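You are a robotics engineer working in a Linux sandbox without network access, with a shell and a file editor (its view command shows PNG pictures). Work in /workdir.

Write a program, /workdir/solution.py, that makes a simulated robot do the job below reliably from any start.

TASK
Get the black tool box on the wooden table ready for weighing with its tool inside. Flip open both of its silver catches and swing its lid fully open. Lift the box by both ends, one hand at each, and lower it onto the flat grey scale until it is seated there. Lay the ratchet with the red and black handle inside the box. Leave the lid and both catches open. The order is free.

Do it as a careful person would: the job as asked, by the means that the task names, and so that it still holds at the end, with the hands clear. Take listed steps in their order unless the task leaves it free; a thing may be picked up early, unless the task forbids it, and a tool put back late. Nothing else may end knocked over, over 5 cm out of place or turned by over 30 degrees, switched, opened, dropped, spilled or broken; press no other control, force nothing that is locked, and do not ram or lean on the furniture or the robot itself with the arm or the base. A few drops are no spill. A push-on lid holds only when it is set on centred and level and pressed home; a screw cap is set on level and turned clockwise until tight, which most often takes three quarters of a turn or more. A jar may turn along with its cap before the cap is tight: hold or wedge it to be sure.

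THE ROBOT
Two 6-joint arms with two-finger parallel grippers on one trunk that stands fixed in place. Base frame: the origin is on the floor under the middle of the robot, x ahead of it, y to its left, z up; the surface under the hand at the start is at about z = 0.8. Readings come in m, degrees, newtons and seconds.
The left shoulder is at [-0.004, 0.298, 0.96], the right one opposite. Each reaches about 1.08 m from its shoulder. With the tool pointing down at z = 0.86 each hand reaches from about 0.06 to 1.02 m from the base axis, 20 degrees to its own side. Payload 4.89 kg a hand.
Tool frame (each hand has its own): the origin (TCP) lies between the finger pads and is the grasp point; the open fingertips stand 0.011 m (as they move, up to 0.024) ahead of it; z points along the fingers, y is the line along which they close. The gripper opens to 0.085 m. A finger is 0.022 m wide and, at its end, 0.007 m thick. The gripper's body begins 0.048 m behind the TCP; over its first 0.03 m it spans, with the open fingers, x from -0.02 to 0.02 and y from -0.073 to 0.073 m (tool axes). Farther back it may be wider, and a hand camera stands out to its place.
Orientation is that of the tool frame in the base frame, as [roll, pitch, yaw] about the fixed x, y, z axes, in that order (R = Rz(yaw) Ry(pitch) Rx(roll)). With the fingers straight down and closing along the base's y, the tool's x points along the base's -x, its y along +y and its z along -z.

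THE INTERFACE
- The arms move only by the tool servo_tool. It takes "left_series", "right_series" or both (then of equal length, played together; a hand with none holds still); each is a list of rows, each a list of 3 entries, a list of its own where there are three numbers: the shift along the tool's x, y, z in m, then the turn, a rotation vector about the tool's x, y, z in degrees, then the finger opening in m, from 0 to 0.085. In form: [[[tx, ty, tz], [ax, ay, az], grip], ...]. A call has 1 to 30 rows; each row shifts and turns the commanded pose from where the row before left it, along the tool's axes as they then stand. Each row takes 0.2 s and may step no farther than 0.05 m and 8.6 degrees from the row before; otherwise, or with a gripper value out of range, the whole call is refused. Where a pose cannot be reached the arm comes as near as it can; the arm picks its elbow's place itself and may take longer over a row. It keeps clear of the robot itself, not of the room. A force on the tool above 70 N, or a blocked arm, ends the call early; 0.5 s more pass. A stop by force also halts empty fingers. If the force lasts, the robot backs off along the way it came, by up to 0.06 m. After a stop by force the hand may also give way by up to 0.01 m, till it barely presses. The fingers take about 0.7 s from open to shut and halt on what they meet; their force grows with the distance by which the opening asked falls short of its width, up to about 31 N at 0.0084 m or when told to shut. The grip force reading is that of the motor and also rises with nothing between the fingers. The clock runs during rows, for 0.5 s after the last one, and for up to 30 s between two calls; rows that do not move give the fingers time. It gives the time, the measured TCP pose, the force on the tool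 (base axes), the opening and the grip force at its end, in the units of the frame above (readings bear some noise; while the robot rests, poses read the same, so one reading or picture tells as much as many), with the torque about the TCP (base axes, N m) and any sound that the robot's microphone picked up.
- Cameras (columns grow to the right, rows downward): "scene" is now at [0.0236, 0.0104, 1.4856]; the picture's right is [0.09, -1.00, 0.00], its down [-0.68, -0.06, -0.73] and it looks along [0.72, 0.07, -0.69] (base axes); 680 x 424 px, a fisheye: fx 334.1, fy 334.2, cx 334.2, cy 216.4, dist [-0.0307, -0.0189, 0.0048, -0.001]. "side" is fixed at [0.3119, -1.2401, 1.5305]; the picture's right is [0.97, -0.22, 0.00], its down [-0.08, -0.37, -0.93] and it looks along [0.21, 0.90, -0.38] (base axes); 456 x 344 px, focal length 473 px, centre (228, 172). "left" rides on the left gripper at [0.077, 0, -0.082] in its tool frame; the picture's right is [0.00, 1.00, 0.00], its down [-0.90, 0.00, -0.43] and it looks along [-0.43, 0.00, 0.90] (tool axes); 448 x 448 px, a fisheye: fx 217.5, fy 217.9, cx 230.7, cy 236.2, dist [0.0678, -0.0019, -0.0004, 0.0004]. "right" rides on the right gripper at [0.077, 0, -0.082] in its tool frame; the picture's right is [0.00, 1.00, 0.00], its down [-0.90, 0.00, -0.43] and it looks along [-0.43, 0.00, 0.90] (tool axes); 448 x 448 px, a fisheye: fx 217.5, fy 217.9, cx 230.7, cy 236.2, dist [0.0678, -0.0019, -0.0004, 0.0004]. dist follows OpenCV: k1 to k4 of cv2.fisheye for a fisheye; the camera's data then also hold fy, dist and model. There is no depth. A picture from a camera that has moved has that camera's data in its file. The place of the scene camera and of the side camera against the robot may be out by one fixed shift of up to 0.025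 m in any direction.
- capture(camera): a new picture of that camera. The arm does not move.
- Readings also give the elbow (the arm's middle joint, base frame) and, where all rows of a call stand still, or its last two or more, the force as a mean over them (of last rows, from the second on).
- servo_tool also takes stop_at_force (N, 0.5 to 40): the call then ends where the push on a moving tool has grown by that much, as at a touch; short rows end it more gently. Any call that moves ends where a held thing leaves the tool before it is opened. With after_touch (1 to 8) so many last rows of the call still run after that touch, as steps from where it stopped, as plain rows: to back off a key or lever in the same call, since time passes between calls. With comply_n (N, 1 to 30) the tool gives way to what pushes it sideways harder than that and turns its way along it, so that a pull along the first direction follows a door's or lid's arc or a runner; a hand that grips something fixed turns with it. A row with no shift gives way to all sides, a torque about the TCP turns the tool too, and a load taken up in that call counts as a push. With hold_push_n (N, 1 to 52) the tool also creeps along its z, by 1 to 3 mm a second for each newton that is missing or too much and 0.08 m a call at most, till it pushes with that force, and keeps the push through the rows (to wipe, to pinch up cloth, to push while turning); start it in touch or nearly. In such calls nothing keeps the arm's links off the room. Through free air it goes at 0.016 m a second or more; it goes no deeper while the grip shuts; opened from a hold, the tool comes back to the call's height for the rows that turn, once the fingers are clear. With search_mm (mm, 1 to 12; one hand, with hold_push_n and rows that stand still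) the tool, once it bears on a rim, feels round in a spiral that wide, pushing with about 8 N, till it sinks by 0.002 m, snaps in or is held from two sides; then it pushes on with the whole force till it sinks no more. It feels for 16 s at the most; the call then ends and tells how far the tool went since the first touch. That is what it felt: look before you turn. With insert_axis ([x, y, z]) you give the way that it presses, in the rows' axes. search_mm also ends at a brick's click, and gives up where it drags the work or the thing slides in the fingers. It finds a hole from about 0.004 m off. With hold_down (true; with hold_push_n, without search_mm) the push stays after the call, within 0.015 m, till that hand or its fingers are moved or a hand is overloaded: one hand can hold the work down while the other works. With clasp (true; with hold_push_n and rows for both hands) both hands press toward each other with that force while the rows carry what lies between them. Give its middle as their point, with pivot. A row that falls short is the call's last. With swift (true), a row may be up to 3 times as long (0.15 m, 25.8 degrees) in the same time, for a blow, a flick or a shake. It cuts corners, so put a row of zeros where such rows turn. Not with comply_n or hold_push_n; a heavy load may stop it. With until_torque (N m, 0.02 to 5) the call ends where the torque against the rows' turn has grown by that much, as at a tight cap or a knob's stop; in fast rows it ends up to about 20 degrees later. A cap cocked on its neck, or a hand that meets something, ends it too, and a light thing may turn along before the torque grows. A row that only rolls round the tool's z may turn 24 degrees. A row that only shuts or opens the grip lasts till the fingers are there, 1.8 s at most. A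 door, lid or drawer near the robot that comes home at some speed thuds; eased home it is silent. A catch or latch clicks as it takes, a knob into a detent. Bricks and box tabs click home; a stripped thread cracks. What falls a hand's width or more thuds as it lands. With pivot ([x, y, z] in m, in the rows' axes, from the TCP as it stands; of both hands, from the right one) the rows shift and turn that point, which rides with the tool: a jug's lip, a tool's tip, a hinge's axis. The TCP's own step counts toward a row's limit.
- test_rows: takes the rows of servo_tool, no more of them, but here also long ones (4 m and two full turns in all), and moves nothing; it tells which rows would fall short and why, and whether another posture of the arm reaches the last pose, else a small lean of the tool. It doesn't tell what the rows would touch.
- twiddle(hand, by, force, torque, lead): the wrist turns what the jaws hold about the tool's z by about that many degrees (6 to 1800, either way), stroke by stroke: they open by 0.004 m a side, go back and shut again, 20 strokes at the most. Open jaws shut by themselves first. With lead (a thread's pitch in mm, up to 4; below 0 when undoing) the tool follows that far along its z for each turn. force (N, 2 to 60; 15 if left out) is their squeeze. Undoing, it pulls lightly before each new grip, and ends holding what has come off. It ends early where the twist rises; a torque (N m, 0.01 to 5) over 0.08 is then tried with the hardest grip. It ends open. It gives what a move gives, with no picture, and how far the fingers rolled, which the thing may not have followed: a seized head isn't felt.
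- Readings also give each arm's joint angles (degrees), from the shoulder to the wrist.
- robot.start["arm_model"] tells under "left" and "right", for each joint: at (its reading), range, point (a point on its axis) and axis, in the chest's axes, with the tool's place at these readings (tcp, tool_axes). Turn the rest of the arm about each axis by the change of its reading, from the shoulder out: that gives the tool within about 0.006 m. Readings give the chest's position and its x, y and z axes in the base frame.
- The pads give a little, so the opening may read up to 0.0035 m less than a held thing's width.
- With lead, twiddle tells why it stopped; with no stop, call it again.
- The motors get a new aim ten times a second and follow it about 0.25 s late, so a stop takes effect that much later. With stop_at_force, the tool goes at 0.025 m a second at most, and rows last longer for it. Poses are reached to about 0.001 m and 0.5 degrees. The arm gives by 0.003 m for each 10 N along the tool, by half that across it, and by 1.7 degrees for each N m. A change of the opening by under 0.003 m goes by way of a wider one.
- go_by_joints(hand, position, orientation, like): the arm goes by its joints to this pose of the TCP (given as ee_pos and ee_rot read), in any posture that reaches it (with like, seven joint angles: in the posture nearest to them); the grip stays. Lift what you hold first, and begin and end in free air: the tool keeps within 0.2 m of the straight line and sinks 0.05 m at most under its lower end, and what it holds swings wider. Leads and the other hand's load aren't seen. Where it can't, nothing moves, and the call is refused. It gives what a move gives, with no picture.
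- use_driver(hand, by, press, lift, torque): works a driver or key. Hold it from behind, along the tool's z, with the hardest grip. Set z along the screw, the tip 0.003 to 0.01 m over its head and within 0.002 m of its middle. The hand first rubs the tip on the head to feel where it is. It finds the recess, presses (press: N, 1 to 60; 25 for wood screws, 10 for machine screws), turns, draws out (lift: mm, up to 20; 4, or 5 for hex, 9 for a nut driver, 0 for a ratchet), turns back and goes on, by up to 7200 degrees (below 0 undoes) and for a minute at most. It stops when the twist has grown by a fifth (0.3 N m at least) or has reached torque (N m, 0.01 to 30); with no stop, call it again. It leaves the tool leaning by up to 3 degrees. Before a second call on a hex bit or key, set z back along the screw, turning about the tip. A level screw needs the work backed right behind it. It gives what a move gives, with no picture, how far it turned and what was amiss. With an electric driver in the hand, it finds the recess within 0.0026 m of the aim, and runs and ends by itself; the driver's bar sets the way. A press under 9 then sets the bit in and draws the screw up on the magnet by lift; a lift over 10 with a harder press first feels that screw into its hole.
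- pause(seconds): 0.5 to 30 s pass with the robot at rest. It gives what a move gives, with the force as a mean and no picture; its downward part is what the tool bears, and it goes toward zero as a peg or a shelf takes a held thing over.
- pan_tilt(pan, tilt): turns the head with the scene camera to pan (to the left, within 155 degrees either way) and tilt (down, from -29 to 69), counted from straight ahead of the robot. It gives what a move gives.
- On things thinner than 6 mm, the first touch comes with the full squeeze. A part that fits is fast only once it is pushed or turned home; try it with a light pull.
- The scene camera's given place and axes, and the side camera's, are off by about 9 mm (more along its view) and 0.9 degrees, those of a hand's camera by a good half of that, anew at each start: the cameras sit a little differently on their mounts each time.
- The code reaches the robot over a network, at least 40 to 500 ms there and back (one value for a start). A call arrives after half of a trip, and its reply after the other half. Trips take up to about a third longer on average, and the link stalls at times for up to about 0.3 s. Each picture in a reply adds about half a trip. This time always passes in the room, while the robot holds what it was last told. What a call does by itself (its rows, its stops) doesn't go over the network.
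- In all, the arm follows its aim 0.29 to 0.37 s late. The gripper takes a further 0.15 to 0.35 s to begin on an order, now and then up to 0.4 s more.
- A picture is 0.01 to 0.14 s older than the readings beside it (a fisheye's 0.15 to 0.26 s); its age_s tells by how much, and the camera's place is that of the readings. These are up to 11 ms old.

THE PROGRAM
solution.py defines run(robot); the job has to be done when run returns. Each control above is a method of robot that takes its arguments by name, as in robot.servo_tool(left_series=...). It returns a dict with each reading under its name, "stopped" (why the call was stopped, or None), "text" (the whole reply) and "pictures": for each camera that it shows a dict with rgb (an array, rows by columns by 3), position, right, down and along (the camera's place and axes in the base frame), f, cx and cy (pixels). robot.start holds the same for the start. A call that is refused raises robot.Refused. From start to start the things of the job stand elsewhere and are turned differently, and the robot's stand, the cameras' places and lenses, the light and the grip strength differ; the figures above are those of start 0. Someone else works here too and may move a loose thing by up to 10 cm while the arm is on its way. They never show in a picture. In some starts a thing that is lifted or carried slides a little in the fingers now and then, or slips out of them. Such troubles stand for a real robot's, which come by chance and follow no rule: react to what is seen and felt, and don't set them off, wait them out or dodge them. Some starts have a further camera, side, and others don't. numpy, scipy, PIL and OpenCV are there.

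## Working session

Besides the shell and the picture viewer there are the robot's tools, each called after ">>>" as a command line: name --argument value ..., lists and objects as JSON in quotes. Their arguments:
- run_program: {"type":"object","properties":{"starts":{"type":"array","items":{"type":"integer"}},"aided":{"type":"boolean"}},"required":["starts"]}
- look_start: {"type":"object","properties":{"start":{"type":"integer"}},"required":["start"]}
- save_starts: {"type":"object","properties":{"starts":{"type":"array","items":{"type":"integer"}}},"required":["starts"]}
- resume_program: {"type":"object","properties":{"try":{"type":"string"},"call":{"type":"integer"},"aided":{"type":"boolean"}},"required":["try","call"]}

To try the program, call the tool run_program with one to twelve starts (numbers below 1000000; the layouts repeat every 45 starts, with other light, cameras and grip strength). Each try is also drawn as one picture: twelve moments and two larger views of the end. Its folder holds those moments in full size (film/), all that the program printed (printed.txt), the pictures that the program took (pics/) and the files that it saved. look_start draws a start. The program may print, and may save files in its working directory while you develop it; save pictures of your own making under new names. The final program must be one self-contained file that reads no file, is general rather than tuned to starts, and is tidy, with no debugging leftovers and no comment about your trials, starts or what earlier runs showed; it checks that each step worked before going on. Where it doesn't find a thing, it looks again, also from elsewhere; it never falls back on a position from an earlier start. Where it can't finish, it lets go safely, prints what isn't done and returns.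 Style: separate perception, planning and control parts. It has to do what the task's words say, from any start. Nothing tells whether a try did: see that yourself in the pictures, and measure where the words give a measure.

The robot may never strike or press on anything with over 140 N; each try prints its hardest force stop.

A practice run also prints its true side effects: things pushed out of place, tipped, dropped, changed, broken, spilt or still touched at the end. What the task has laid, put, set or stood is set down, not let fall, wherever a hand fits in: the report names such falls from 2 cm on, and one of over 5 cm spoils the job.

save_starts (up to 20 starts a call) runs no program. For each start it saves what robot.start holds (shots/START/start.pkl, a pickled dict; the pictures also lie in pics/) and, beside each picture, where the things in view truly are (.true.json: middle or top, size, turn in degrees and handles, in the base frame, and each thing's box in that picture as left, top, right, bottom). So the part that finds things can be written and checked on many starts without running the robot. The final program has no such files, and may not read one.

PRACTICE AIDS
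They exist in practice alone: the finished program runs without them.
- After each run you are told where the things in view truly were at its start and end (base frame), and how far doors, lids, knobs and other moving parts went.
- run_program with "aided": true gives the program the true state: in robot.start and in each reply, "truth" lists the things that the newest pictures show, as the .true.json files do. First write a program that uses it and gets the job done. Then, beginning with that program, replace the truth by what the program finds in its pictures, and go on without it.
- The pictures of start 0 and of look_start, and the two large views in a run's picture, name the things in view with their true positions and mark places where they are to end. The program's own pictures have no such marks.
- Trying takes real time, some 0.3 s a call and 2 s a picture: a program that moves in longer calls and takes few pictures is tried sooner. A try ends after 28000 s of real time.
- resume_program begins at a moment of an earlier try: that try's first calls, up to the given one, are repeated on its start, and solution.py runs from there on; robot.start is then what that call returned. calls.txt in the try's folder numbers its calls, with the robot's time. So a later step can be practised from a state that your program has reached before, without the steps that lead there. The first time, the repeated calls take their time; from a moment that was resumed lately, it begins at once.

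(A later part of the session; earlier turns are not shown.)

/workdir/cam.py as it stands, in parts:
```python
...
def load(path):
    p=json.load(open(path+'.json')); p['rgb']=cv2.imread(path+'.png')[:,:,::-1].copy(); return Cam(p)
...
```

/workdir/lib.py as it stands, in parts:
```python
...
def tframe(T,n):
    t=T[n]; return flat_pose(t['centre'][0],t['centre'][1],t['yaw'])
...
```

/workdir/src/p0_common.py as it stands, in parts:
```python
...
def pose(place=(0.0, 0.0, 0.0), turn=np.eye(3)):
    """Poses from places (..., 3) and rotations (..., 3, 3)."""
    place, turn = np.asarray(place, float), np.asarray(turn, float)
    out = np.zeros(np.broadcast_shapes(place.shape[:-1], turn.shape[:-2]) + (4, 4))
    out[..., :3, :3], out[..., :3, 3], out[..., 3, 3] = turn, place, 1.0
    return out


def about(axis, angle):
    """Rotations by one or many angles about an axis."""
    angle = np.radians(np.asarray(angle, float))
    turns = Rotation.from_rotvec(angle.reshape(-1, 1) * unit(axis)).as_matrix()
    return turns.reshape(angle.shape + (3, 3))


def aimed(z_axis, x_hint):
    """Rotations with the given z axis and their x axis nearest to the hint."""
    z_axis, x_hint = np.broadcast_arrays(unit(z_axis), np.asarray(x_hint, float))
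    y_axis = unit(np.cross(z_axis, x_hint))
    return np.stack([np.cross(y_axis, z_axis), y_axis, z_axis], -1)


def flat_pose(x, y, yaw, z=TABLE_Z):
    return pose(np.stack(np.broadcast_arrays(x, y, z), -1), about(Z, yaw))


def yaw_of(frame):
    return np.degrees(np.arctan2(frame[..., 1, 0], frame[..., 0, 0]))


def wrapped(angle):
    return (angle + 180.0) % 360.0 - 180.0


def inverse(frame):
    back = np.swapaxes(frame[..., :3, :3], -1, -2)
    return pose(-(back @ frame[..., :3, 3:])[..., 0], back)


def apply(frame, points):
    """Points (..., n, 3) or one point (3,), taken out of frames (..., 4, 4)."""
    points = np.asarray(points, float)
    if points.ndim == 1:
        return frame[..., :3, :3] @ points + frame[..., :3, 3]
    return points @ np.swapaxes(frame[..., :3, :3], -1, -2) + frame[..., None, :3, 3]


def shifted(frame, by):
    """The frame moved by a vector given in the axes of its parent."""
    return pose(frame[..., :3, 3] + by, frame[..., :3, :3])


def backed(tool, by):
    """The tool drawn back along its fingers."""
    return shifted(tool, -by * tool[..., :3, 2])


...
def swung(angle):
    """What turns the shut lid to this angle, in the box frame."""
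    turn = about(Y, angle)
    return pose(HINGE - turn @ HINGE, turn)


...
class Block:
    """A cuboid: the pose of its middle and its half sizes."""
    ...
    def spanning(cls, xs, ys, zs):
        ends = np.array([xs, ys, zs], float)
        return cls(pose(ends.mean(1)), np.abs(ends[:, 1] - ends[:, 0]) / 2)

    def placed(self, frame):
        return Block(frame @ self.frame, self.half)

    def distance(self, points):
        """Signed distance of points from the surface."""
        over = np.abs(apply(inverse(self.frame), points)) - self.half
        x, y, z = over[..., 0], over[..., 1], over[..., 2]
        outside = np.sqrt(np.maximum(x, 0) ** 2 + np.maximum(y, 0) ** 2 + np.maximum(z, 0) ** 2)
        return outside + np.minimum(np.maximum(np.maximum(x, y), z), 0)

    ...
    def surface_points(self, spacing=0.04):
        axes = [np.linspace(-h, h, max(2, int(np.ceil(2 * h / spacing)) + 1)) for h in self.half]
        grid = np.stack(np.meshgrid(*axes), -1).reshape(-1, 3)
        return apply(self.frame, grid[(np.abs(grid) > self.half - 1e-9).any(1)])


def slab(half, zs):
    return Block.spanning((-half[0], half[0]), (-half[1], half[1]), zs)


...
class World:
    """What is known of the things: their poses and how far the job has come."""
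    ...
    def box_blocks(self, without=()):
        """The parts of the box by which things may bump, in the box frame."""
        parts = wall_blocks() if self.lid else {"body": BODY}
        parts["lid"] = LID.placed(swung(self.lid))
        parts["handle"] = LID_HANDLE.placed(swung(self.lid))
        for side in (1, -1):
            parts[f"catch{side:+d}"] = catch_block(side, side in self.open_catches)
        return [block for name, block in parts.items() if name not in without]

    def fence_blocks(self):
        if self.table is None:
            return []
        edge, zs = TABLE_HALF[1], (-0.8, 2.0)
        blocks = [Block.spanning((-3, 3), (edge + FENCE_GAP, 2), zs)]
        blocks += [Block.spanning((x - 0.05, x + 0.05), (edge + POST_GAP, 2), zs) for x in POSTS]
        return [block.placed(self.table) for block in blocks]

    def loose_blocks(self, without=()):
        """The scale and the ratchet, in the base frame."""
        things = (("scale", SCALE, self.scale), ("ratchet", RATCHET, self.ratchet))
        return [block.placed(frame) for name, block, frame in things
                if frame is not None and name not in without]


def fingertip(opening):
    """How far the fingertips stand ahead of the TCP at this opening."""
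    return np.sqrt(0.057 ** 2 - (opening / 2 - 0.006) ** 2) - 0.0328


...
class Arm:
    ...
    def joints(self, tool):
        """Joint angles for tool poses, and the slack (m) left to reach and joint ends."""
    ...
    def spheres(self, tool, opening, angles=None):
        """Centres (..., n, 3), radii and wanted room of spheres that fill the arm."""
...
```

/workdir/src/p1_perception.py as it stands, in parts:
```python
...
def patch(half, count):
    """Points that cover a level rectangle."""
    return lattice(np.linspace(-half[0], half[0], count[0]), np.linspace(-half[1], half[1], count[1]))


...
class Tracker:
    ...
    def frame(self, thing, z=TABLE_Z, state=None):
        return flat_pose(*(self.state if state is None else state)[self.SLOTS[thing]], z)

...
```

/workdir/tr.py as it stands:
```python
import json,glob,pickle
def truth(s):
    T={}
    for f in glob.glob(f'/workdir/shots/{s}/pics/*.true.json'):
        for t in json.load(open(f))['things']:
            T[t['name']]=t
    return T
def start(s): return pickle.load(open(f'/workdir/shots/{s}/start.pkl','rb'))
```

```bash
cd /workdir; cat > src/p2_planning.py <<'E'


# =============================================================================
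# Planning
# =============================================================================

HEAD = [Block.spanning((-0.14, 0.0), (-0.04, 0.04), (0.8, 1.5)),
        Block.spanning((-0.12, 0.09), (-0.11, 0.11), (1.41, 1.6))]
DOWN = aimed(-Z, -X)
HOVER = 0.205                   # height of the fingertips over the table between steps
CARRY_HEIGHT = 0.036            # of the box's floor over the table
CATCH_PIVOT = np.array([0.0, 0.12, 0.091])
CATCH_STOP = 0.088              # height of the open catch's thumb tab
BAR_OPENING = 0.03
WALL_OPENING = 0.045
RATCHET_OPENING = 0.048
RATCHET_GRIP = 0.035            # x of the place where the ratchet balances
RATCHET_SHARE = 0.094           # of the weight of box and ratchet together
CLASP_GAP = 0.012


@dataclass
class Ways:
    """Many ways to do one thing: tool poses (way, step, 4, 4), and what speaks against each."""
    tools: np.ndarray
    costs: np.ndarray
    opening: float


@dataclass
class Choice:
    """One hand's way, in the frame of the thing that it works on."""
    cost: float = np.inf
    hand: str = None
    tools: np.ndarray = None
    goal: np.ndarray = None


@dataclass
class Carry:
    """Each hand's hovering and holding pose on the box, and the box's way."""
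    cost: float = np.inf
    holds: dict = None
    route: np.ndarray = None
    pinch: bool = True


def cheapest(options, default):
    return min(options, key=lambda option: option.cost, default=default)


def combinations(*values):
    return np.array(list(itertools.product(*values)), float).T


def leaning(lean, sway, roll):
    """Fingers down, rolled, swayed toward +y and then leant toward +x."""
    return about(Y, -lean) @ about(X, sway) @ about(Z, roll) @ DOWN


def held_at(point, turn, on_tool):
    """Tool poses that bring a point of the tool to the given points."""
    return pose(point - turn @ np.asarray(on_tool, float), turn)


def raised(tool, height):
    """The tool moved straight up or down to this height."""
    return shifted(tool, (height - tool[..., 2:3, 3]) * Z)


def catch_ways(side):
    """Shut fingers push the thumb tab outward round its pivot, then down onto its stop."""
    lean, sway, roll = combinations((-10, 0, 12, 25, 40), np.arange(-45, 46, 15), (0, 180))
    turn, tip = leaning(lean, sway, roll), (0.0, 0.0, fingertip(0.0))

    def extent(way):
        return np.abs(way @ turn[:, :, :2].transpose(1, 0, 2).reshape(3, -1)).reshape(-1, 2) @ (0.011, 0.007)

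    depth = -0.1205 - extent(X) + 0.035 * np.tan(np.radians(np.minimum(lean, 0)))
    steps = []
    for angle in (0, 20, 40, 60):
        swing = about(X, -side * angle)
        touch = CATCH_PIVOT * (1, side, 1) + swing @ (0.0, side * 0.011, 0.046)
        inner = -side * swing[:, 1]
        steps.append(held_at(touch + extent(inner)[:, None] * inner + depth[:, None] * X, turn, tip))
    start = shifted(steps[0], -side * (0.016 + 0.015 * np.sin(np.radians(np.maximum(-side * sway, 0))))[:, None] * Y)
    pressed = shifted(steps[-1], (0.0, side * 0.002, -0.017))
    hover = shifted(start, (HOVER - 0.137) * Z)
    tools = np.stack([hover, start, *steps, pressed, shifted(pressed, (-0.005, 0.0, HOVER - CATCH_STOP))], 1)
    return Ways(tools, (np.where(lean < 0, 4, 1) * lean / 45) ** 2 + (sway / 50) ** 2, 0.0)


LID_ANGLES = np.array([0, 0, 0, *np.linspace(0, LID_OPEN - 1.5, 8)[1:], LID_OPEN, LID_OPEN])


def lid_ways():
    """The fingers pinch the lid's bar, which rolls between them along the arc."""
    first, last, sway, roll = combinations((5, 20, 35, 50, 65), np.arange(-45, 61, 15), np.arange(-45, 46, 15), (90, 270))
    angles = LID_ANGLES[2:-2]
    lean = first[:, None] + (last - first)[:, None] * angles / angles[-1]
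    arc = held_at(apply(swung(angles), LID_BAR), leaning(lean, sway[:, None], roll[:, None]), (0.0, 0.0, 0.007))
    before, after = backed(arc[:, :1], 0.04), backed(arc[:, -1:], 0.04)
    tools = np.concatenate([raised(before, HOVER + 0.022), before, arc, after, shifted(after, 0.04 * Z)], 1)
    return Ways(tools, ((first - 35) / 60) ** 2 + ((first - last - 30) / 120) ** 2 + (sway / 50) ** 2, BAR_OPENING)


def pinch_ways(end, balance):
    """One finger inside an end wall and one outside, at the box's point of balance."""
    lean, sway, roll = combinations(np.arange(-20, 61, 10), (0, 8, -8, 16, -16, 24, -24), (0, 180))
    hold = held_at((balance, end * (BOX_HALF[1] - BOX_WALL / 2), 0.099), leaning(lean, sway, roll), (0.0, 0.0, 0.005))
    hold = shifted(hold, np.abs(sway)[:, None] / 24 * 0.007 * Z)
    return Ways(np.stack([raised(hold, HOVER + 0.022), hold], 1), (lean / 60) ** 2 + (sway / 13) ** 2, WALL_OPENING)


def clasp_ways(heading):
    """Both open fingertips lean against the face that looks toward this heading."""
    into, along = combinations((20, 28, 40, 55), np.arange(-60, 61, 15))
    facing = about(Z, heading)
    turn = facing @ about(X, along) @ about(Y, into) @ aimed(-Z, X)
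    touch = facing[:, 0] * np.abs(facing[:2, 0]) @ BOX_HALF if False else facing[:, 0] * (np.abs(facing[:2, 0]) @ BOX_HALF)
    hold = held_at(touch + CLASP_GAP * facing[:, 0] + 0.085 * Z, turn, (-0.011, 0.0, fingertip(FULL_OPENING)))
    hover = raised(shifted(hold, 0.015 * facing[:, 0]), HOVER + 0.05)
    return Ways(np.stack([hover, hold], 1), ((into - 28) / 25) ** 2 + (along / 60) ** 2, FULL_OPENING)


def ratchet_ways():
    """The fingers close on the shaft, their tips just clear of what it lies on."""
    lean, roll = combinations((0, 15, -15, 30, -30), (0, 180))
    height = 0.004 + 0.008 * np.abs(np.sin(np.radians(lean)))
    hold = held_at(RATCHET_GRIP * X + height[:, None] * Z, leaning(lean, 0 * lean, roll), (0.0, 0.0, fingertip(0.012)))
    hold = shifted(hold, 0.008 * np.tan(np.radians(lean))[:, None] * X)
    return Ways(np.stack([raised(hold, HOVER + 0.022), hold], 1), (lean / 25) ** 2, RATCHET_OPENING)


def ratchet_beds():
    """Places for the ratchet on the box's floor, and what speaks against each."""
    x, y, yaw = combinations((0.0, 0.015), (-0.06, -0.03, 0.0, 0.03, 0.06), np.arange(0, 360, 15))
    beds = flat_pose(x, y, yaw, BOX_WALL) @ pose(-RATCHET_GRIP * X)
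    corners = apply(beds, patch(RATCHET_HALF, (2, 2)))
    fits = (np.abs(corners[..., :2]) < np.subtract(BOX_HALF, 0.02)).all((1, 2))
    return beds[fits], (0.3 * np.cos(np.radians(yaw)) ** 2 + (y / 0.15) ** 2)[fits]


def ratchet_spheres(hold):
    """Spheres round the ratchet, in the frame of the tool that holds it."""
    centres = apply(inverse(hold), np.linspace(-0.086, 0.086, 7)[:, None] * X + 0.016 * Z)
    return np.column_stack([centres, np.full(7, 0.016), np.full(7, 0.004)])


def seats(world):
    """Poses of the box on the scale, and what speaks against each."""
    yaws = np.arange(0, 360, 7.5)
    centred = world.scale @ flat_pose(0.0, 0.0, yaws, SCALE_TOP)
    button = apply(inverse(centred), apply(world.scale, TARE))[:, 0]
    aside = -np.sign(button) * (BOX_HALF[0] + TARE_RADIUS + 0.003 - np.abs(button))
    spared = (aside > -0.026) & (aside < 0.018)
    off_centre = centred @ pose(aside[:, None] * X)
    frames = np.concatenate([off_centre[spared], centred @ pose(-0.006 * X)])
    return frames, np.concatenate([0.3 * (aside[spared] / 0.025) ** 2, np.full(len(yaws), 1.2)])


def routes(start, goals, steps=5):
    """Ways of the box (goal, step, 4, 4): up, across while it turns, and down."""
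    shares = np.linspace(0, 1, steps)
    places = start[:2, 3] + shares[:, None] * (goals[:, None, :2, 3] - start[:2, 3])
    yaws = yaw_of(start) + shares * wrapped(yaw_of(goals) - yaw_of(start))[:, None]
    across = flat_pose(places[..., 0], places[..., 1], yaws, TABLE_Z + CARRY_HEIGHT)
    return np.concatenate([np.broadcast_to(start, goals.shape)[:, None], across, goals[:, None]], 1)


def gap_between(one, other):
    """The least gap between two sets of spheres, each given as centres and radii."""
    (centres, radii), (others, other_radii) = one[:2], other[:2]
    squares = ((centres ** 2).sum(-1)[..., :, None] + (others ** 2).sum(-1)[..., None, :]
               - 2 * centres @ np.swapaxes(others, -1, -2))
    return (np.sqrt(np.maximum(squares, 0)) - radii[:, None] - other_radii).min((-1, -2))


def strain(ease):
    """What speaks against a pose: nothing at an ease of 1, and everything below 0."""
    return np.where(ease < 0, np.inf, 1.5 * (1 - np.clip(ease, 0, 1)) ** 2)


@dataclass
class Room:
    """What an arm has to keep clear of. Riding blocks are given in frames of their own."""
    blocks: list
    riding: list = ()
    frames: np.ndarray = None
    other_arm: tuple = None
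    floor: float = TABLE_Z
    load: np.ndarray = None


class Planner:
    """Chooses how each step is done, by reach and by clearance."""

    def __init__(self, arms):
        self.arms = arms
        self.parks = {hand: pose((0.3, 0.27 * arm.side, 1.26), DOWN) for hand, arm in arms.items()}
        self.parked = {hand: arm.spheres(self.parks[hand], FULL_OPENING) for hand, arm in arms.items()}
        self.catch_ways = {side: catch_ways(side) for side in (1, -1)}
        self.lid_ways, self.ratchet_ways, self.beds = lid_ways(), ratchet_ways(), ratchet_beds()

    @staticmethod
    def other(hand):
        return HANDS[hand == "left"]

    @staticmethod
    def surroundings(world, without=()):
        box = [] if "box" in without else [block.placed(world.box) for block in world.box_blocks(without)]
        return HEAD + world.fence_blocks() + world.loose_blocks(without) + box

    def reach_ease(self, hand, tools):
        return self.arms[hand].joints(tools)[1] / 0.02

    def ease(self, hand, tools, opening, room, angles=None, extra=0.0):
        """For each pose: 1 or more where it is comfortable, 0 where it is just possible."""
        centres, radii, wanted = self.arms[hand].spheres(tools, opening, angles)
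        links = len(Arm.LINK_RADII)
        if room.load is not None:
            centres = np.concatenate([centres, apply(tools, room.load[:, :3])], -2)
            radii, wanted = np.append(radii, room.load[:, 3]), np.append(wanted, room.load[:, 4])
        moving = centres[..., 3:, :]
        gaps = np.full(moving.shape[:-1], np.inf)
        for block in room.blocks:
            gaps = np.minimum(gaps, block.distance(moving))
        local = apply(inverse(room.frames), moving) if room.riding else None
        for block in room.riding:
            gaps = np.minimum(gaps, block.distance(local))
        floors = np.where(np.arange(3, len(radii)) < links, TABLE_Z, room.floor)
        gaps = np.minimum(gaps - np.asarray(extra)[..., None], moving[..., 2] - floors)
        ease = ((gaps - radii[3:] - wanted[3:]) / (2 * wanted[3:])).min(-1)
        arms = gap_between((centres[..., links - 3:, :], radii[links - 3:]), (centres[..., :7, :], radii[:7]))
        if room.other_arm is not None:
            arms = np.minimum(arms, gap_between((centres, radii), room.other_arm))
        return np.minimum(ease, (arms - 0.025) / 0.04)

    def ranked(self, hand, tools, costs, opening, room, count=1):
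        """The best few (cost, index) among ways given in the base frame."""
        bounds = costs + strain(self.reach_ease(hand, tools).min(1))
        order = np.argsort(bounds)[:np.isfinite(bounds).sum()]
        found = []
        for start in range(0, len(order), 12):
            some = order[start:start + 12]
            if len(found) >= count and found[count - 1][0] <= bounds[some[0]]:
                break
            totals = bounds[some] + strain(self.ease(hand, tools[some], opening, room).min(1))
            found = sorted(found + [pair for pair in zip(totals, some) if np.isfinite(pair[0])])
        return found[:count]

    def choose(self, ways, frame, room, hands=HANDS):
        return cheapest([Choice(cost, hand, ways.tools[index]) for hand in hands
                         for cost, index in self.ranked(hand, frame @ ways.tools, ways.costs, ways.opening,
                                                        replace(room, other_arm=self.parked[self.other(hand)]))],
                        Choice())

    def catch(self, world, side):
        return self.choose(self.catch_ways[side], world.box, Room(self.surroundings(world, [f"catch{side:+d}"])))

    def lid(self, world):
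        room = Room(self.surroundings(world, ["lid", "handle"]), [LID], world.box @ swung(LID_ANGLES))
        return self.choose(self.lid_ways, world.box, room)

    def lay(self, world, hand, hold):
        """Where in the box this hand can lay the ratchet that it holds so."""
        beds, costs = self.beds
        down = beds @ hold
        tools = np.stack([shifted(down, (BOX_RIM + 0.035) * Z), down, raised(down, HOVER + 0.022)], 1)
        room = Room(self.surroundings(world, ["ratchet", "floor"]), other_arm=self.parked[self.other(hand)])
        return cheapest([Choice(cost, hand, tools[index], beds[index])
                         for cost, index in self.ranked(hand, world.box @ tools, costs, 0.03, room)], Choice())

    def ratchet(self, world, picked_from=None):
        """How to take the ratchet so that the same hold also lays it in the box."""
        ways, best = self.ratchet_ways, Choice()
        source = picked_from or world
        for hand in HANDS:
            room = Room(self.surroundings(source, ["ratchet", "floor"]), other_arm=self.parked[self.other(hand)])
            for cost, index in self.ranked(hand, world.ratchet @ ways.tools, ways.costs, ways.opening, room, 10):
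                if cost < best.cost:
                    laying = self.lay(world, hand, ways.tools[index, 1])
                    best = cheapest([best, Choice(cost + laying.cost, hand, ways.tools[index], laying.goal)], None)
        return best

    def box_is_clear(self, world, frames):
        """For poses of the box, whether it stays off the fence, the robot's trunk and the ratchet."""
        shell = np.concatenate([block.surface_points(0.07) for block in (BODY, LID.placed(swung(world.lid)))])
        points = apply(frames, np.concatenate([shell, patch((0.135, 0.18), (2, 5))[::2] + 0.1 * Z]))
        clear = points[..., 0].min(-1) > 0.1
        for block in HEAD + world.fence_blocks():
            clear &= block.distance(points).min(-1) > 0.03
        for arm in self.arms.values():
            clear &= np.linalg.norm((points - arm.shoulder)[..., :2], axis=-1).min(-1) > 0.2
        if world.ratchet is not None and not world.ratchet_inside:
            ratchet = apply(inverse(frames) @ world.ratchet, RATCHET.surface_points())
            clear &= slab((0.135, 0.2), (0.0, 0.2)).distance(ratchet).min(-1) > 0.012
        return clear

    def carry(self, world, ends, goals, goal_costs, pinch, limit=np.inf):
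        """The best two-handed carry to one of the goals; ends holds the ways for either end."""
        way = routes(world.box, goals)
        turns = np.abs(wrapped(yaw_of(goals) - yaw_of(world.box)))
        goal_costs = goal_costs + (turns / 120) ** 2 + np.where(self.box_is_clear(world, way[:, 2:]).all(1), 0, np.inf)
        fixed = self.surroundings(world, ["box", "ratchet"] if world.ratchet_inside else ["box"])
        parts, best = world.box_blocks(), Carry(limit)
        for assigned in (ends, ends[::-1]):
            usable = {}
            for hand, ways in zip(HANDS, assigned):
                found = self.ranked(hand, world.box @ ways.tools, ways.costs, ways.opening,
                                    Room(fixed, parts, world.box), len(ways.costs))
                kept = np.array([index for _, index in found], int)
                usable[hand] = Ways(ways.tools[kept], ways.costs[kept], ways.opening)
            if all(len(ways.costs) for ways in usable.values()):
                best = self._best_route(usable, way, goal_costs, fixed, parts, best)
        return replace(best, pinch=pinch) if best.holds else Carry()

    def _best_route(self, usable, way, goal_costs, fixed, parts, best):
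        way, bounds = way[np.isfinite(goal_costs)], goal_costs[np.isfinite(goal_costs)]
        goal_costs, frames = bounds, np.concatenate([way[:, :1], way, way[:, -1:]], 1)
        steps = [0] + [1] * way.shape[1] + [0]
        for hand, ways in usable.items():
            reach = self.reach_ease(hand, frames[:, None, ::2] @ ways.tools[:, steps[::2]]).min(-1)
            bounds = bounds + (ways.costs + strain(reach)).min(1)
        for goal in np.argsort(bounds):
            if bounds[goal] >= best.cost:
                break
            tools = {hand: frames[goal] @ ways.tools[:, steps] for hand, ways in usable.items()}
            ranks = [self.ranked(hand, tools[hand], ways.costs, ways.opening, Room(fixed, parts, frames[goal]), 4)
                     for hand, ways in usable.items()]
            for pair in itertools.product(*ranks):
                cost = goal_costs[goal] + pair[0][0] + pair[1][0]
                if cost < best.cost:
                    picks = {hand: index for hand, (_, index) in zip(HANDS, pair)}
                    bulk = [self.arms[hand].spheres(tools[hand][picks[hand]], usable[hand].opening) for hand in HANDS]
                    cost += strain((gap_between(*bulk).min() - 0.025) / 0.04)
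                    holds = {hand: usable[hand].tools[picks[hand]] for hand in HANDS}
                    best = cheapest([best, Carry(cost, holds, way[goal])], None)
        return best

    def weigh(self, world, balance=None):
        """The carry onto the scale: pinching the end walls, or clasping the ends while the lid is shut."""
        if not world.lid:
            return self.carry(world, [clasp_ways(90), clasp_ways(-90)], *seats(world), pinch=False)
        balance = balance_of(world) if balance is None else balance
        return self.carry(world, [pinch_ways(1, balance), pinch_ways(-1, balance)], *seats(world), pinch=True)


def balance_of(world):
    """x of the centre of mass of the open box and what lies in it."""
    if not world.ratchet_inside:
        return OPEN_BALANCE
    ratchet = apply(inverse(world.box) @ world.ratchet, RATCHET_GRIP * X)
    return OPEN_BALANCE + RATCHET_SHARE * (ratchet[0] - OPEN_BALANCE)
E
sed -i 's/    touch = facing\[:, 0\] \* np.abs(facing\[:2, 0\]) @ BOX_HALF if False else /    touch = /' src/p2_planning.py
cat >> lib.py <<'E'
def true_world(s):
    T=truth(s); t=pickle.load(open('/workdir/tables.pkl','rb'))[s]
    t=flat_pose(round(t[0,3]/0.05)*0.05,round(t[1,3]/0.05)*0.05,round(yaw_of(t)/90)*90)
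    return World(t,tframe(T,'tool box'),tframe(T,'parts scale'),tframe(T,'ratchet'))
def ls(t):
    z=t[:3,2]; return '%3.0f,%3.0f'%(np.degrees(np.arctan2(z[0],-z[2])),np.degrees(np.arcsin(z[1])))
def cs(c,k=1): return '%s %4.1f %s'%(c.hand[0],c.cost,ls(c.tools[k])) if c.hand else '      --      '
def carry_s(c,w): return '%4.1f L%s R%s turn %4.0f'%(c.cost,ls(c.holds['left'][1]),ls(c.holds['right'][1]),wrapped(yaw_of(c.route[-1])-yaw_of(w.box))) if c.holds else '             --                 '
E
cat > t3.py <<'E'
from lib import *
r=start(0); P=Planner({h:Arm(h,r) for h in HANDS})
for s in (list(map(int,sys.argv[1:])) or range(45)):
    t0=time.time(); w=true_world(s)
    c1,c2=P.catch(w,1),P.catch(w,-1); w1=replace(w,open_catches=frozenset((1,-1))); l=P.lid(w1); w2=replace(w1,lid=LID_OPEN)
    ra=P.ratchet(w2); w3=replace(w2,ratchet_inside=True,ratchet=w.box); ca=P.weigh(w3); cl=P.weigh(w)
    print('%2d %.2f %5.2f %4.0f'%(s,*w.box[:2,3],yaw_of(w.box)),'|',cs(c1),cs(c2),'|',cs(l,2),'|',cs(ra),'|',carry_s(ca,w),'|',carry_s(cl,w),'%.1fs'%(time.time()-t0),flush=True)
E
python3 t3.py
```

```text
 0 0.88  0.01  151 | r  0.4   0,-30       --       |       --       | r  1.1  15,  0 |              --                  |  4.3 L-45, 20 R-30,-28 turn   88 0.5s
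 1 0.75  0.27   59 | l  0.0   0,  0 l  0.0   0,  0 | l  0.3  50,  0 | l  0.4 -15,  0 |              --                  |              --                  0.6s
 2 0.68  0.31  144 | l  0.0   0,  0 l  0.0   0,  0 | r  1.8  50,-45 | r  0.5 -15,  0 |  4.3 L 20,  8 R 30,  0 turn  123 |              --                  0.9s
 3 0.83  0.15   32 | l  0.0   0,  0 r  0.0   0,  0 | l  0.9  50,  0 | l  0.0   0,  0 |  1.5 L 30,  0 R 40,  0 turn   58 |  2.0 L 15,-20 R 45, 28 turn  -32 0.8s
 4 0.90  0.06   33 | l  0.0   0,  0 r  0.1  12,  0 | l  2.1  50,-45 | l  0.4  15,  0 |  0.9 L  0,  0 R 50,  0 turn   17 |  1.2 L -0,-28 R 60, 20 turn  -13 0.5s
 5 0.74 -0.01 -102 | l  0.4  12, 15 l  0.0   0,  0 | l  1.0  50,  0 |       --       |  5.6 L 40, 24 R 30, -8 turn   51 |              --                  0.9s
 6 0.63  0.21   -4 | l  0.0   0,  0 l  0.0   0,  0 | l  0.1  50,  0 | l  0.0   0,  0 |  0.1 L  0,  0 R  0,  0 turn  -24 |              --                  0.4s
 7 0.79  0.12    6 | l  0.0   0,  0 l  0.0   0,  0 | l  0.7  50,  0 | l  0.0   0,  0 |              --                  |              --                  0.2s
 8 0.93 -0.17   85 | r  0.0   0,  0 r  1.6  40,-30 | r  1.1  65,-45 | r  1.7  30,  0 |              --                  |              --                  0.2s
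 9 0.89  0.16 -162 |       --             --       |       --       |       --       |  4.8 L 20,  0 R-20,-24 turn   13 |  0.4 L-15, 28 R-30,-28 turn   13 0.2s
10 0.66  0.14 -177 | l  0.1   0, 15 l  0.0   0,  0 |       --       | r  1.5  30,  0 |  4.3 L 20, -8 R 30,  0 turn   90 |              --                  0.8s
11 0.81  0.24  -90 | l  0.5   0, 15 l  0.1   0,  0 |       --       |       --       |  4.9 L 20, 24 R-10,  8 turn   67 |              --                  0.8s
12 0.67 -0.18   -6 | l  0.0   0,  0 r  0.0   0,  0 | r  0.2  50,  0 | r  0.2   0,  0 |  1.2 L  0,  0 R  0,  0 turn   26 |              --                  0.3s
13 0.82  0.10 -153 |       --       l  0.1   0, 15 |       --       | l  1.1 -15,  0 |  4.8 L 30,  0 R-20,-24 turn  -31 |  1.7 L-15, 28 R-30,-28 turn   44 0.3s
14 0.94  0.16   19 | l  0.0   0,  0 l  0.2  12,-15 |       --       | l  0.5 -15,  0 |              --                  |  2.3 L 15,-28 R 60, 28 turn   17 0.4s
15 0.95  0.30  177 |       --             --       |       --       |       --       | 10.2 L-10, 24 R-20,-24 turn   30 |  0.6 L-30, 28 R-30,-28 turn   16 0.4s
16 0.86 -0.00   -2 | l  0.0   0,  0 r  0.0   0,  0 |       --       | r  0.4 -15,  0 |  0.1 L 10,  0 R 10,  0 turn   14 |              --                  0.2s
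17 0.92 -0.11   76 | r  0.0   0,  0 r  0.4  12,-30 | r  2.4  50,-45 |       --       |              --                  |              --                  0.3s
18 0.76 -0.17  164 | r  0.0   0,  0       --       |       --       |       --       |              --                  |              --                  0.2s
19 0.91  0.25   -2 | l  0.0   0,  0 l  0.0   0,  0 |       --       |       --       |              --                  |              --                  0.3s
20 0.86  0.12   -5 | l  0.0   0,  0 l  0.0   0,  0 |       --       | l  0.2   0,  0 |  0.4 L 10,  0 R 20,  0 turn   36 |  0.3 L -0,-20 R -0, 28 turn   36 0.5s
21 0.84  0.09 -170 |       --       l  1.9   0, 30 |       --       | l  1.6  30,  0 |  5.3 L 20,  8 R  0,-24 turn  -60 |  0.6 L-15, 28 R-15,-28 turn  -68 0.6s
22 0.89 -0.05   12 | l  0.0   0,  0 r  0.0   0,  0 |       --       | l  1.5  30,  0 |  0.4 L 10,  0 R 20,  0 turn   36 |  0.3 L -0,-28 R 15, 20 turn   36 0.4s
23 0.69  0.04   85 | l  0.0   0,  0 r  0.1  12,  0 | r  0.7  65,-30 | r  0.0   0,  0 |  2.3 L  0,  0 R 50,  0 turn  -34 |              --                  0.7s
24 0.86  0.19   -5 | l  0.0   0,  0 l  0.0   0,  0 | l  1.7  50,  0 | l  0.0   0,  0 |  0.6 L 20,  0 R 20,  0 turn   26 |              --                  0.5s
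25 0.90  0.30   95 | l  0.0   0,  0       --       | l  1.7  50,-30 | l  4.1 -30,  0 |              --                  |              --                  0.4s
26 0.89  0.16   18 | l  0.0   0,  0 r  0.1  12,  0 | l  2.4  50,-45 | l  0.2   0,  0 |  4.9 L  0,  0 R 50, 24 turn   18 |  1.7 L 30,-20 R 45, 20 turn   56 0.5s
27 0.85  0.07 -154 |       --       l  0.1   0, 15 |       --       | l  0.9  15,  0 |              --                  |              --                  0.4s
28 0.90  0.29  -29 | l  0.1   0, 15 l  0.0   0,  0 |       --       | l  0.0   0,  0 |  1.4 L 30,  8 R 30,  8 turn  -22 |              --                  0.4s
29 0.72 -0.12  -68 | l  0.0   0,  0 l  0.0   0,  0 | r  0.1  50,  0 |       --       |  2.0 L 50,  0 R 30, -8 turn  -16 |              --                  0.4s
30 0.84  0.25   29 | l  0.0   0,  0 l  0.0   0,  0 | l  0.7  50,  0 |       --       |  5.8 L 10,  0 R 60, 24 turn  -41 |              --                  0.4s
31 0.68  0.17    0 | l  0.0   0,  0 l  0.0   0,  0 | l  0.3  50,  0 | r  0.0   0,  0 |  0.3 L  0,  0 R  0,  0 turn  -52 |              --                  0.4s
32 0.87  0.04  -18 | l  0.0   0,  0 l  0.0   0,  0 |       --       | r  0.4  15,  0 |  0.4 L 20,  0 R  0,  0 turn   43 |  2.4 L 15,-20 R 15, 28 turn   73 0.3s
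33 0.81  0.05  161 | r  0.4   0,-30       --       |       --       | r  1.2 -15,  0 |  1.4 L 10,  0 R 10,  0 turn  -10 |              --                  0.3s
34 0.74  0.18   21 | l  0.0   0,  0 l  0.0   0,  0 | l  0.3  50,  0 | r  1.2 -15,  0 |  0.3 L 10,  0 R 20,  0 turn  -16 |              --                  0.3s
35 0.84 -0.08    2 | l  0.0   0,  0 r  0.0   0,  0 | r  3.5  50, 45 | r  0.1   0,  0 |  0.3 L 10,  0 R 10,  0 turn   42 |  0.3 L -0,-28 R 15, 28 turn   56 0.5s
36 0.76 -0.97  -97 | r  0.4  12, 30 r  0.0   0,  0 | r  1.5  65, 45 | r  0.2   0,  0 |              --                  |              --                  0.3s
37 0.81  0.09   86 | l  0.0   0,  0 r  0.4  12,-30 | l  1.7  50,-30 | r  0.4  15,  0 |              --                  |              --                  0.6s
38 0.70  0.15  158 | r  0.1   0,  0 l  0.6   0,-15 | r  2.3  50,-45 | r  0.1   0,  0 |  0.9 L 30,  0 R 30,  0 turn   33 |  1.1 L 15, 20 R -0,-28 turn   40 0.6s
39 0.76  0.13   13 | l  0.0   0,  0 l  0.0   0,  0 | l  0.6  50,  0 | r  0.4 -15,  0 |  0.1 L  0,  0 R 10,  0 turn   18 |  0.6 L 15,-20 R -0, 28 turn   18 0.6s
40 0.73 -0.07   27 | l  0.0   0,  0 r  0.0   0,  0 | l  0.7  65,-30 | r  0.0   0,  0 |  0.2 L  0,  0 R  0,  0 turn   34 |  1.3 L -0,-28 R 15, 28 turn  -27 0.7s
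41 0.71  0.07  114 | l  0.0   0,  0 r  0.4  12,-30 | r  1.4  50,-15 | r  0.0   0,  0 |              --                  |              --                  0.9s
42 0.91  0.28  -18 | l  0.0   0,  0 l  0.0   0,  0 |       --       | l  0.4  15,  0 |  2.0 L 30,  0 R 40,  0 turn    2 |              --                  0.5s
43 0.91  0.30   21 | l  0.0   0,  0 l  0.1  12,  0 | l  2.4  50,-45 | l  0.1   0,  0 |              --                  |              --                  0.2s
44 0.90  0.23  144 | r  0.8   0,-45       --       |       --       |       --       |              --                  |              --                  0.3s
```

```bash
cd /workdir; cat >> lib.py <<'E'
def why(P,hand,tools,opening,room,top=3,label=None):
    """tools (V,K,4,4): print binding constraint of best ways"""
    arm=P.arms[hand]; ang,sl=arm.joints(tools); re=sl/0.02; e=P.ease(hand,tools,opening,room); tot=np.minimum(re,e).min(1)
    for v in np.argsort(-tot)[:top]:
        k=np.minimum(re,e)[v].argmin(); msg='reach %.1f@%d ease %.1f@%d'%(re[v].min(),re[v].argmin(),e[v].min(),e[v].argmin())
        k=e[v].argmin(); c,ra,wa=arm.spheres(tools[v,k],opening); best=(9,)
        for i,b in enumerate(room.blocks):
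            g=(b.distance(c)-ra-wa)/(2*wa); g[:3]=9; best=min(best,(g.min(),'blk%d'%i,int(g.argmin())))
        for i,b in enumerate(room.riding):
            fr=room.frames if room.frames.ndim==2 else room.frames[k]
            g=(b.placed(fr).distance(c)-ra-wa)/(2*wa); g[:3]=9; best=min(best,(g.min(),'ride%d'%i,int(g.argmin())))
        g=(c[:,2]-0.8-ra-wa)/(2*wa); g[:3]=9; best=min(best,(g.min(),'floor',int(g.argmin())))
        print('   ',hand,v,label[v] if label is not None else '',msg,'%.1f %s sph%d'%best,ang[v,re[v].argmin()].round())
E
cat > t4.py <<'E'
from lib import *
r=start(0); P=Planner({h:Arm(h,r) for h in HANDS})
for s in (16,6,12,31,33,10,19):
    w=true_world(s); print(s,'clasp at start'); lab=combinations((20, 28, 40, 55), np.arange(-60, 61, 15)).T
    sg=1 if abs(yaw_of(w.box))<90 else -1
    for hand,hd in zip(HANDS,(90*sg,-90*sg)):
        W=clasp_ways(hd); why(P,hand,w.box@W.tools,W.opening,Room(P.surroundings(w,['box']),w.box_blocks(),w.box),2,lab)
    g,c=seats(w); print('  clear',P.box_is_clear(w,g).sum(),len(g))
for s in (1,7,19,43,14):
    w=true_world(s); w=replace(w,lid=105.,open_catches=frozenset((1,-1)),ratchet_inside=True,ratchet=w.box); print(s,'pinch at start'); lab=combinations(np.arange(-20, 61, 10), (0, 8, -8, 16, -16, 24, -24), (0, 180)).T
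    for hand,e in zip(HANDS,(1,-1)):
        W=pinch_ways(e,0.04); why(P,hand,w.box@W.tools,W.opening,Room(P.surroundings(w,['box']),w.box_blocks(),w.box),1,lab)
    g,c=seats(w); cl=P.box_is_clear(w,g); print('  clear',sorted(set(yaw_of(g[cl]).round().astype(int).tolist())))
E
python3 t4.py
```

```text
16 clasp at start
    left 12 [ 28. -15.] reach 4.9@0 ease 3.1@1 3.1 ride1 sph47 [ -5.  38.  59. 109.  60. -98.]
    left 11 [ 28. -30.] reach 5.0@0 ease 2.9@1 2.9 ride1 sph47 [ -6.  33.  74. 134.  58. -98.]
    right 22 [40.  0.] reach 3.6@0 ease 4.6@1 4.6 ride1 sph47 [ -8.  42.  51.  88.  50. -98.]
    right 23 [40. 15.] reach 3.5@0 ease 4.6@1 4.6 ride1 sph47 [ -9.  36.  67. 112.  49. -99.]
  clear 16 62
6 clasp at start
    left 1 [ 20. -45.] reach 3.3@0 ease -2.3@0 -2.3 blk2 sph15 [ -34.    1.  122.  148.   47. -127.]
    left 0 [ 20. -60.] reach 1.8@0 ease -2.3@0 -2.3 blk2 sph15 [ -38.    5.  130.  174.   37. -123.]
    right 23 [40. 15.] reach 4.6@0 ease 4.0@0 4.0 blk1 sph7 [ 12.  13. 105. 144.  56. -71.]
    right 22 [40.  0.] reach 4.0@0 ease 4.3@0 4.3 blk1 sph7 [ 11.  16.  97. 124.  52. -71.]
  clear 29 62
12 clasp at start
    left 19 [ 40. -45.] reach 3.8@0 ease 4.0@1 4.0 floor sph17 [  6.  22. 106. 173.  50. -90.]
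    left 20 [ 40. -30.] reach 3.8@0 ease 4.5@1 4.5 ride1 sph47 [  6.  20.  99. 150.  50. -90.]
    right 21 [ 40. -15.] reach 4.9@1 ease 4.6@1 4.6 ride1 sph47 [ -26.   29.   95.   95.   57. -113.]
    right 19 [ 40. -45.] reach 4.7@0 ease 4.5@1 4.5 ride1 sph47 [ -24.   37.   58.   42.   64. -104.]
  clear 0 62
31 clasp at start
    left 4 [20.  0.] reach 6.9@1 ease -1.4@0 -1.4 blk2 sph15 [ -18.   25.   99.  117.   71. -109.]
    left 5 [20. 15.] reach 6.9@0 ease -1.7@0 -1.7 blk2 sph15 [ -18.   26.   69.   75.   75. -108.]
    right 24 [40. 30.] reach 4.3@0 ease 4.5@1 4.5 ride1 sph47 [  6.  17. 105. 156.  53. -83.]
    right 23 [40. 15.] reach 4.0@0 ease 4.6@1 4.6 ride1 sph47 [  6.  18.  96. 134.  52. -83.]
  clear 62 62
33 clasp at start
    left 3 [ 20. -15.] reach 2.5@0 ease 2.2@1 2.2 ride1 sph47 [  -7.   45.   44.   93.   66. -117.]
    left 2 [ 20. -30.] reach 5.0@0 ease 1.8@1 1.8 ride1 sph47 [  -8.   37.   64.  119.   59. -118.]
    right 23 [40. 15.] reach 4.7@0 ease 4.6@1 4.6 ride1 sph47 [ -2.  18.  98. 143.  56. -70.]
    right 24 [40. 30.] reach 5.3@0 ease 4.5@1 4.5 ride1 sph47 [ -1.  18. 105. 163.  61. -72.]
  clear 32 62
10 clasp at start
    left 0 [ 20. -60.] reach 3.3@1 ease -0.1@0 -0.1 blk3 sph15 [ -24.   35.  137.  225.   52. -103.]
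    left 4 [20.  0.] reach 6.8@1 ease -0.2@0 -0.2 blk2 sph15 [ -17.   21.  105.  121.   71. -104.]
    right 24 [40. 30.] reach 3.8@0 ease 4.5@1 4.5 ride1 sph47 [  3.  16. 106. 151.  50. -90.]
    right 23 [40. 15.] reach 3.8@0 ease 4.6@1 4.6 ride1 sph47 [  3.  17.  97. 129.  50. -90.]
  clear 2 62
19 clasp at start
    left 5 [20. 15.] reach -4.5@0 ease -4.6@1 -4.6 blk2 sph15 [ -18.   67.    0.   46.   76. -110.]
    left 4 [20.  0.] reach -1.2@0 ease -5.2@0 -5.2 blk2 sph15 [ -19.   66.    0.   59.   71. -112.]
    right 24 [40. 30.] reach 4.2@0 ease 4.5@1 4.5 ride1 sph47 [ 11.  48.  55. 141.  57. -77.]
    right 15 [28. 30.] reach 3.7@0 ease 2.9@1 2.9 ride1 sph47 [ 14.  48.  52. 136.  71. -75.]
  clear 18 62
1 pinch at start
    left 79 [ 30. -16. 180.] reach 4.1@1 ease 2.8@1 2.8 ride5 sph51 [  -8.   12.  132.  176.  102. -136.]
    right 125 [ 60. -24. 180.] reach 0.1@0 ease 0.3@1 0.3 ride4 sph33 [ 27.  75.  17. 155.  86. 165.]
  clear [-61, -54, -46, -38, -31, -23, -16, -9]
7 pinch at start
    left 52 [10. 24.  0.] reach 5.7@0 ease 3.1@1 3.1 ride3 sph51 [  5.  36.  63. 105. 115.  12.]
    right 52 [10. 24.  0.] reach 3.3@0 ease 3.1@1 3.1 ride4 sph51 [  8.  45.  49. 106.  66.   3.]
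  clear [-94, -86, -79]
19 pinch at start
    left 62 [20. 16.  0.] reach 3.0@0 ease 1.4@1 1.4 ride3 sph51 [ -7.  48.  47. 117. 103.  -9.]
    right 87 [ 40.   8. 180.] reach 1.3@0 ease 2.1@1 2.1 ride4 sph46 [  23.   60.   34.  134.   98. -161.]
  clear [-106, -99, -91, -84, -76, -69, -61, 96]
43 pinch at start
    left 48 [10. 16.  0.] reach 3.2@0 ease 2.8@1 2.8 ride3 sph51 [ -9.  44.  48.  99. 108.  12.]
    right 118 [60. 16.  0.] reach -1.2@0 ease -0.7@1 -0.7 ride4 sph51 [ 19.  83.   0. 143.  72.  -1.]
  clear [-180, -172, -165, -157, -150, -142, -112, -104, -97, -90, -82, -75, -67, -59, -52, -45, -37, -30, 0, 8, 90, 98]
14 pinch at start
    left 54 [ 10. -24.   0.] reach 4.1@0 ease 3.1@1 3.1 ride3 sph51 [-12.  43.  54. 110.  67.   8.]
    right 122 [60. 24.  0.] reach -0.1@0 ease 0.3@1 0.3 ride4 sph51 [  8.  77.  14. 147.  56.  -7.]
  clear [-174, -167, -159, -152, -144, -136, -129, -122, -114, -107, -99, -92, -84, -77, -69, -62, -54, -47, -39, -32, -24, -17, -9, -2, 6, 13, 21, 28, 36, 43, 51, 59, 66, 74, 81, 88, 96, 104, 111, 119, 126, 134, 141, 149, 156, 164, 171, 178]
```

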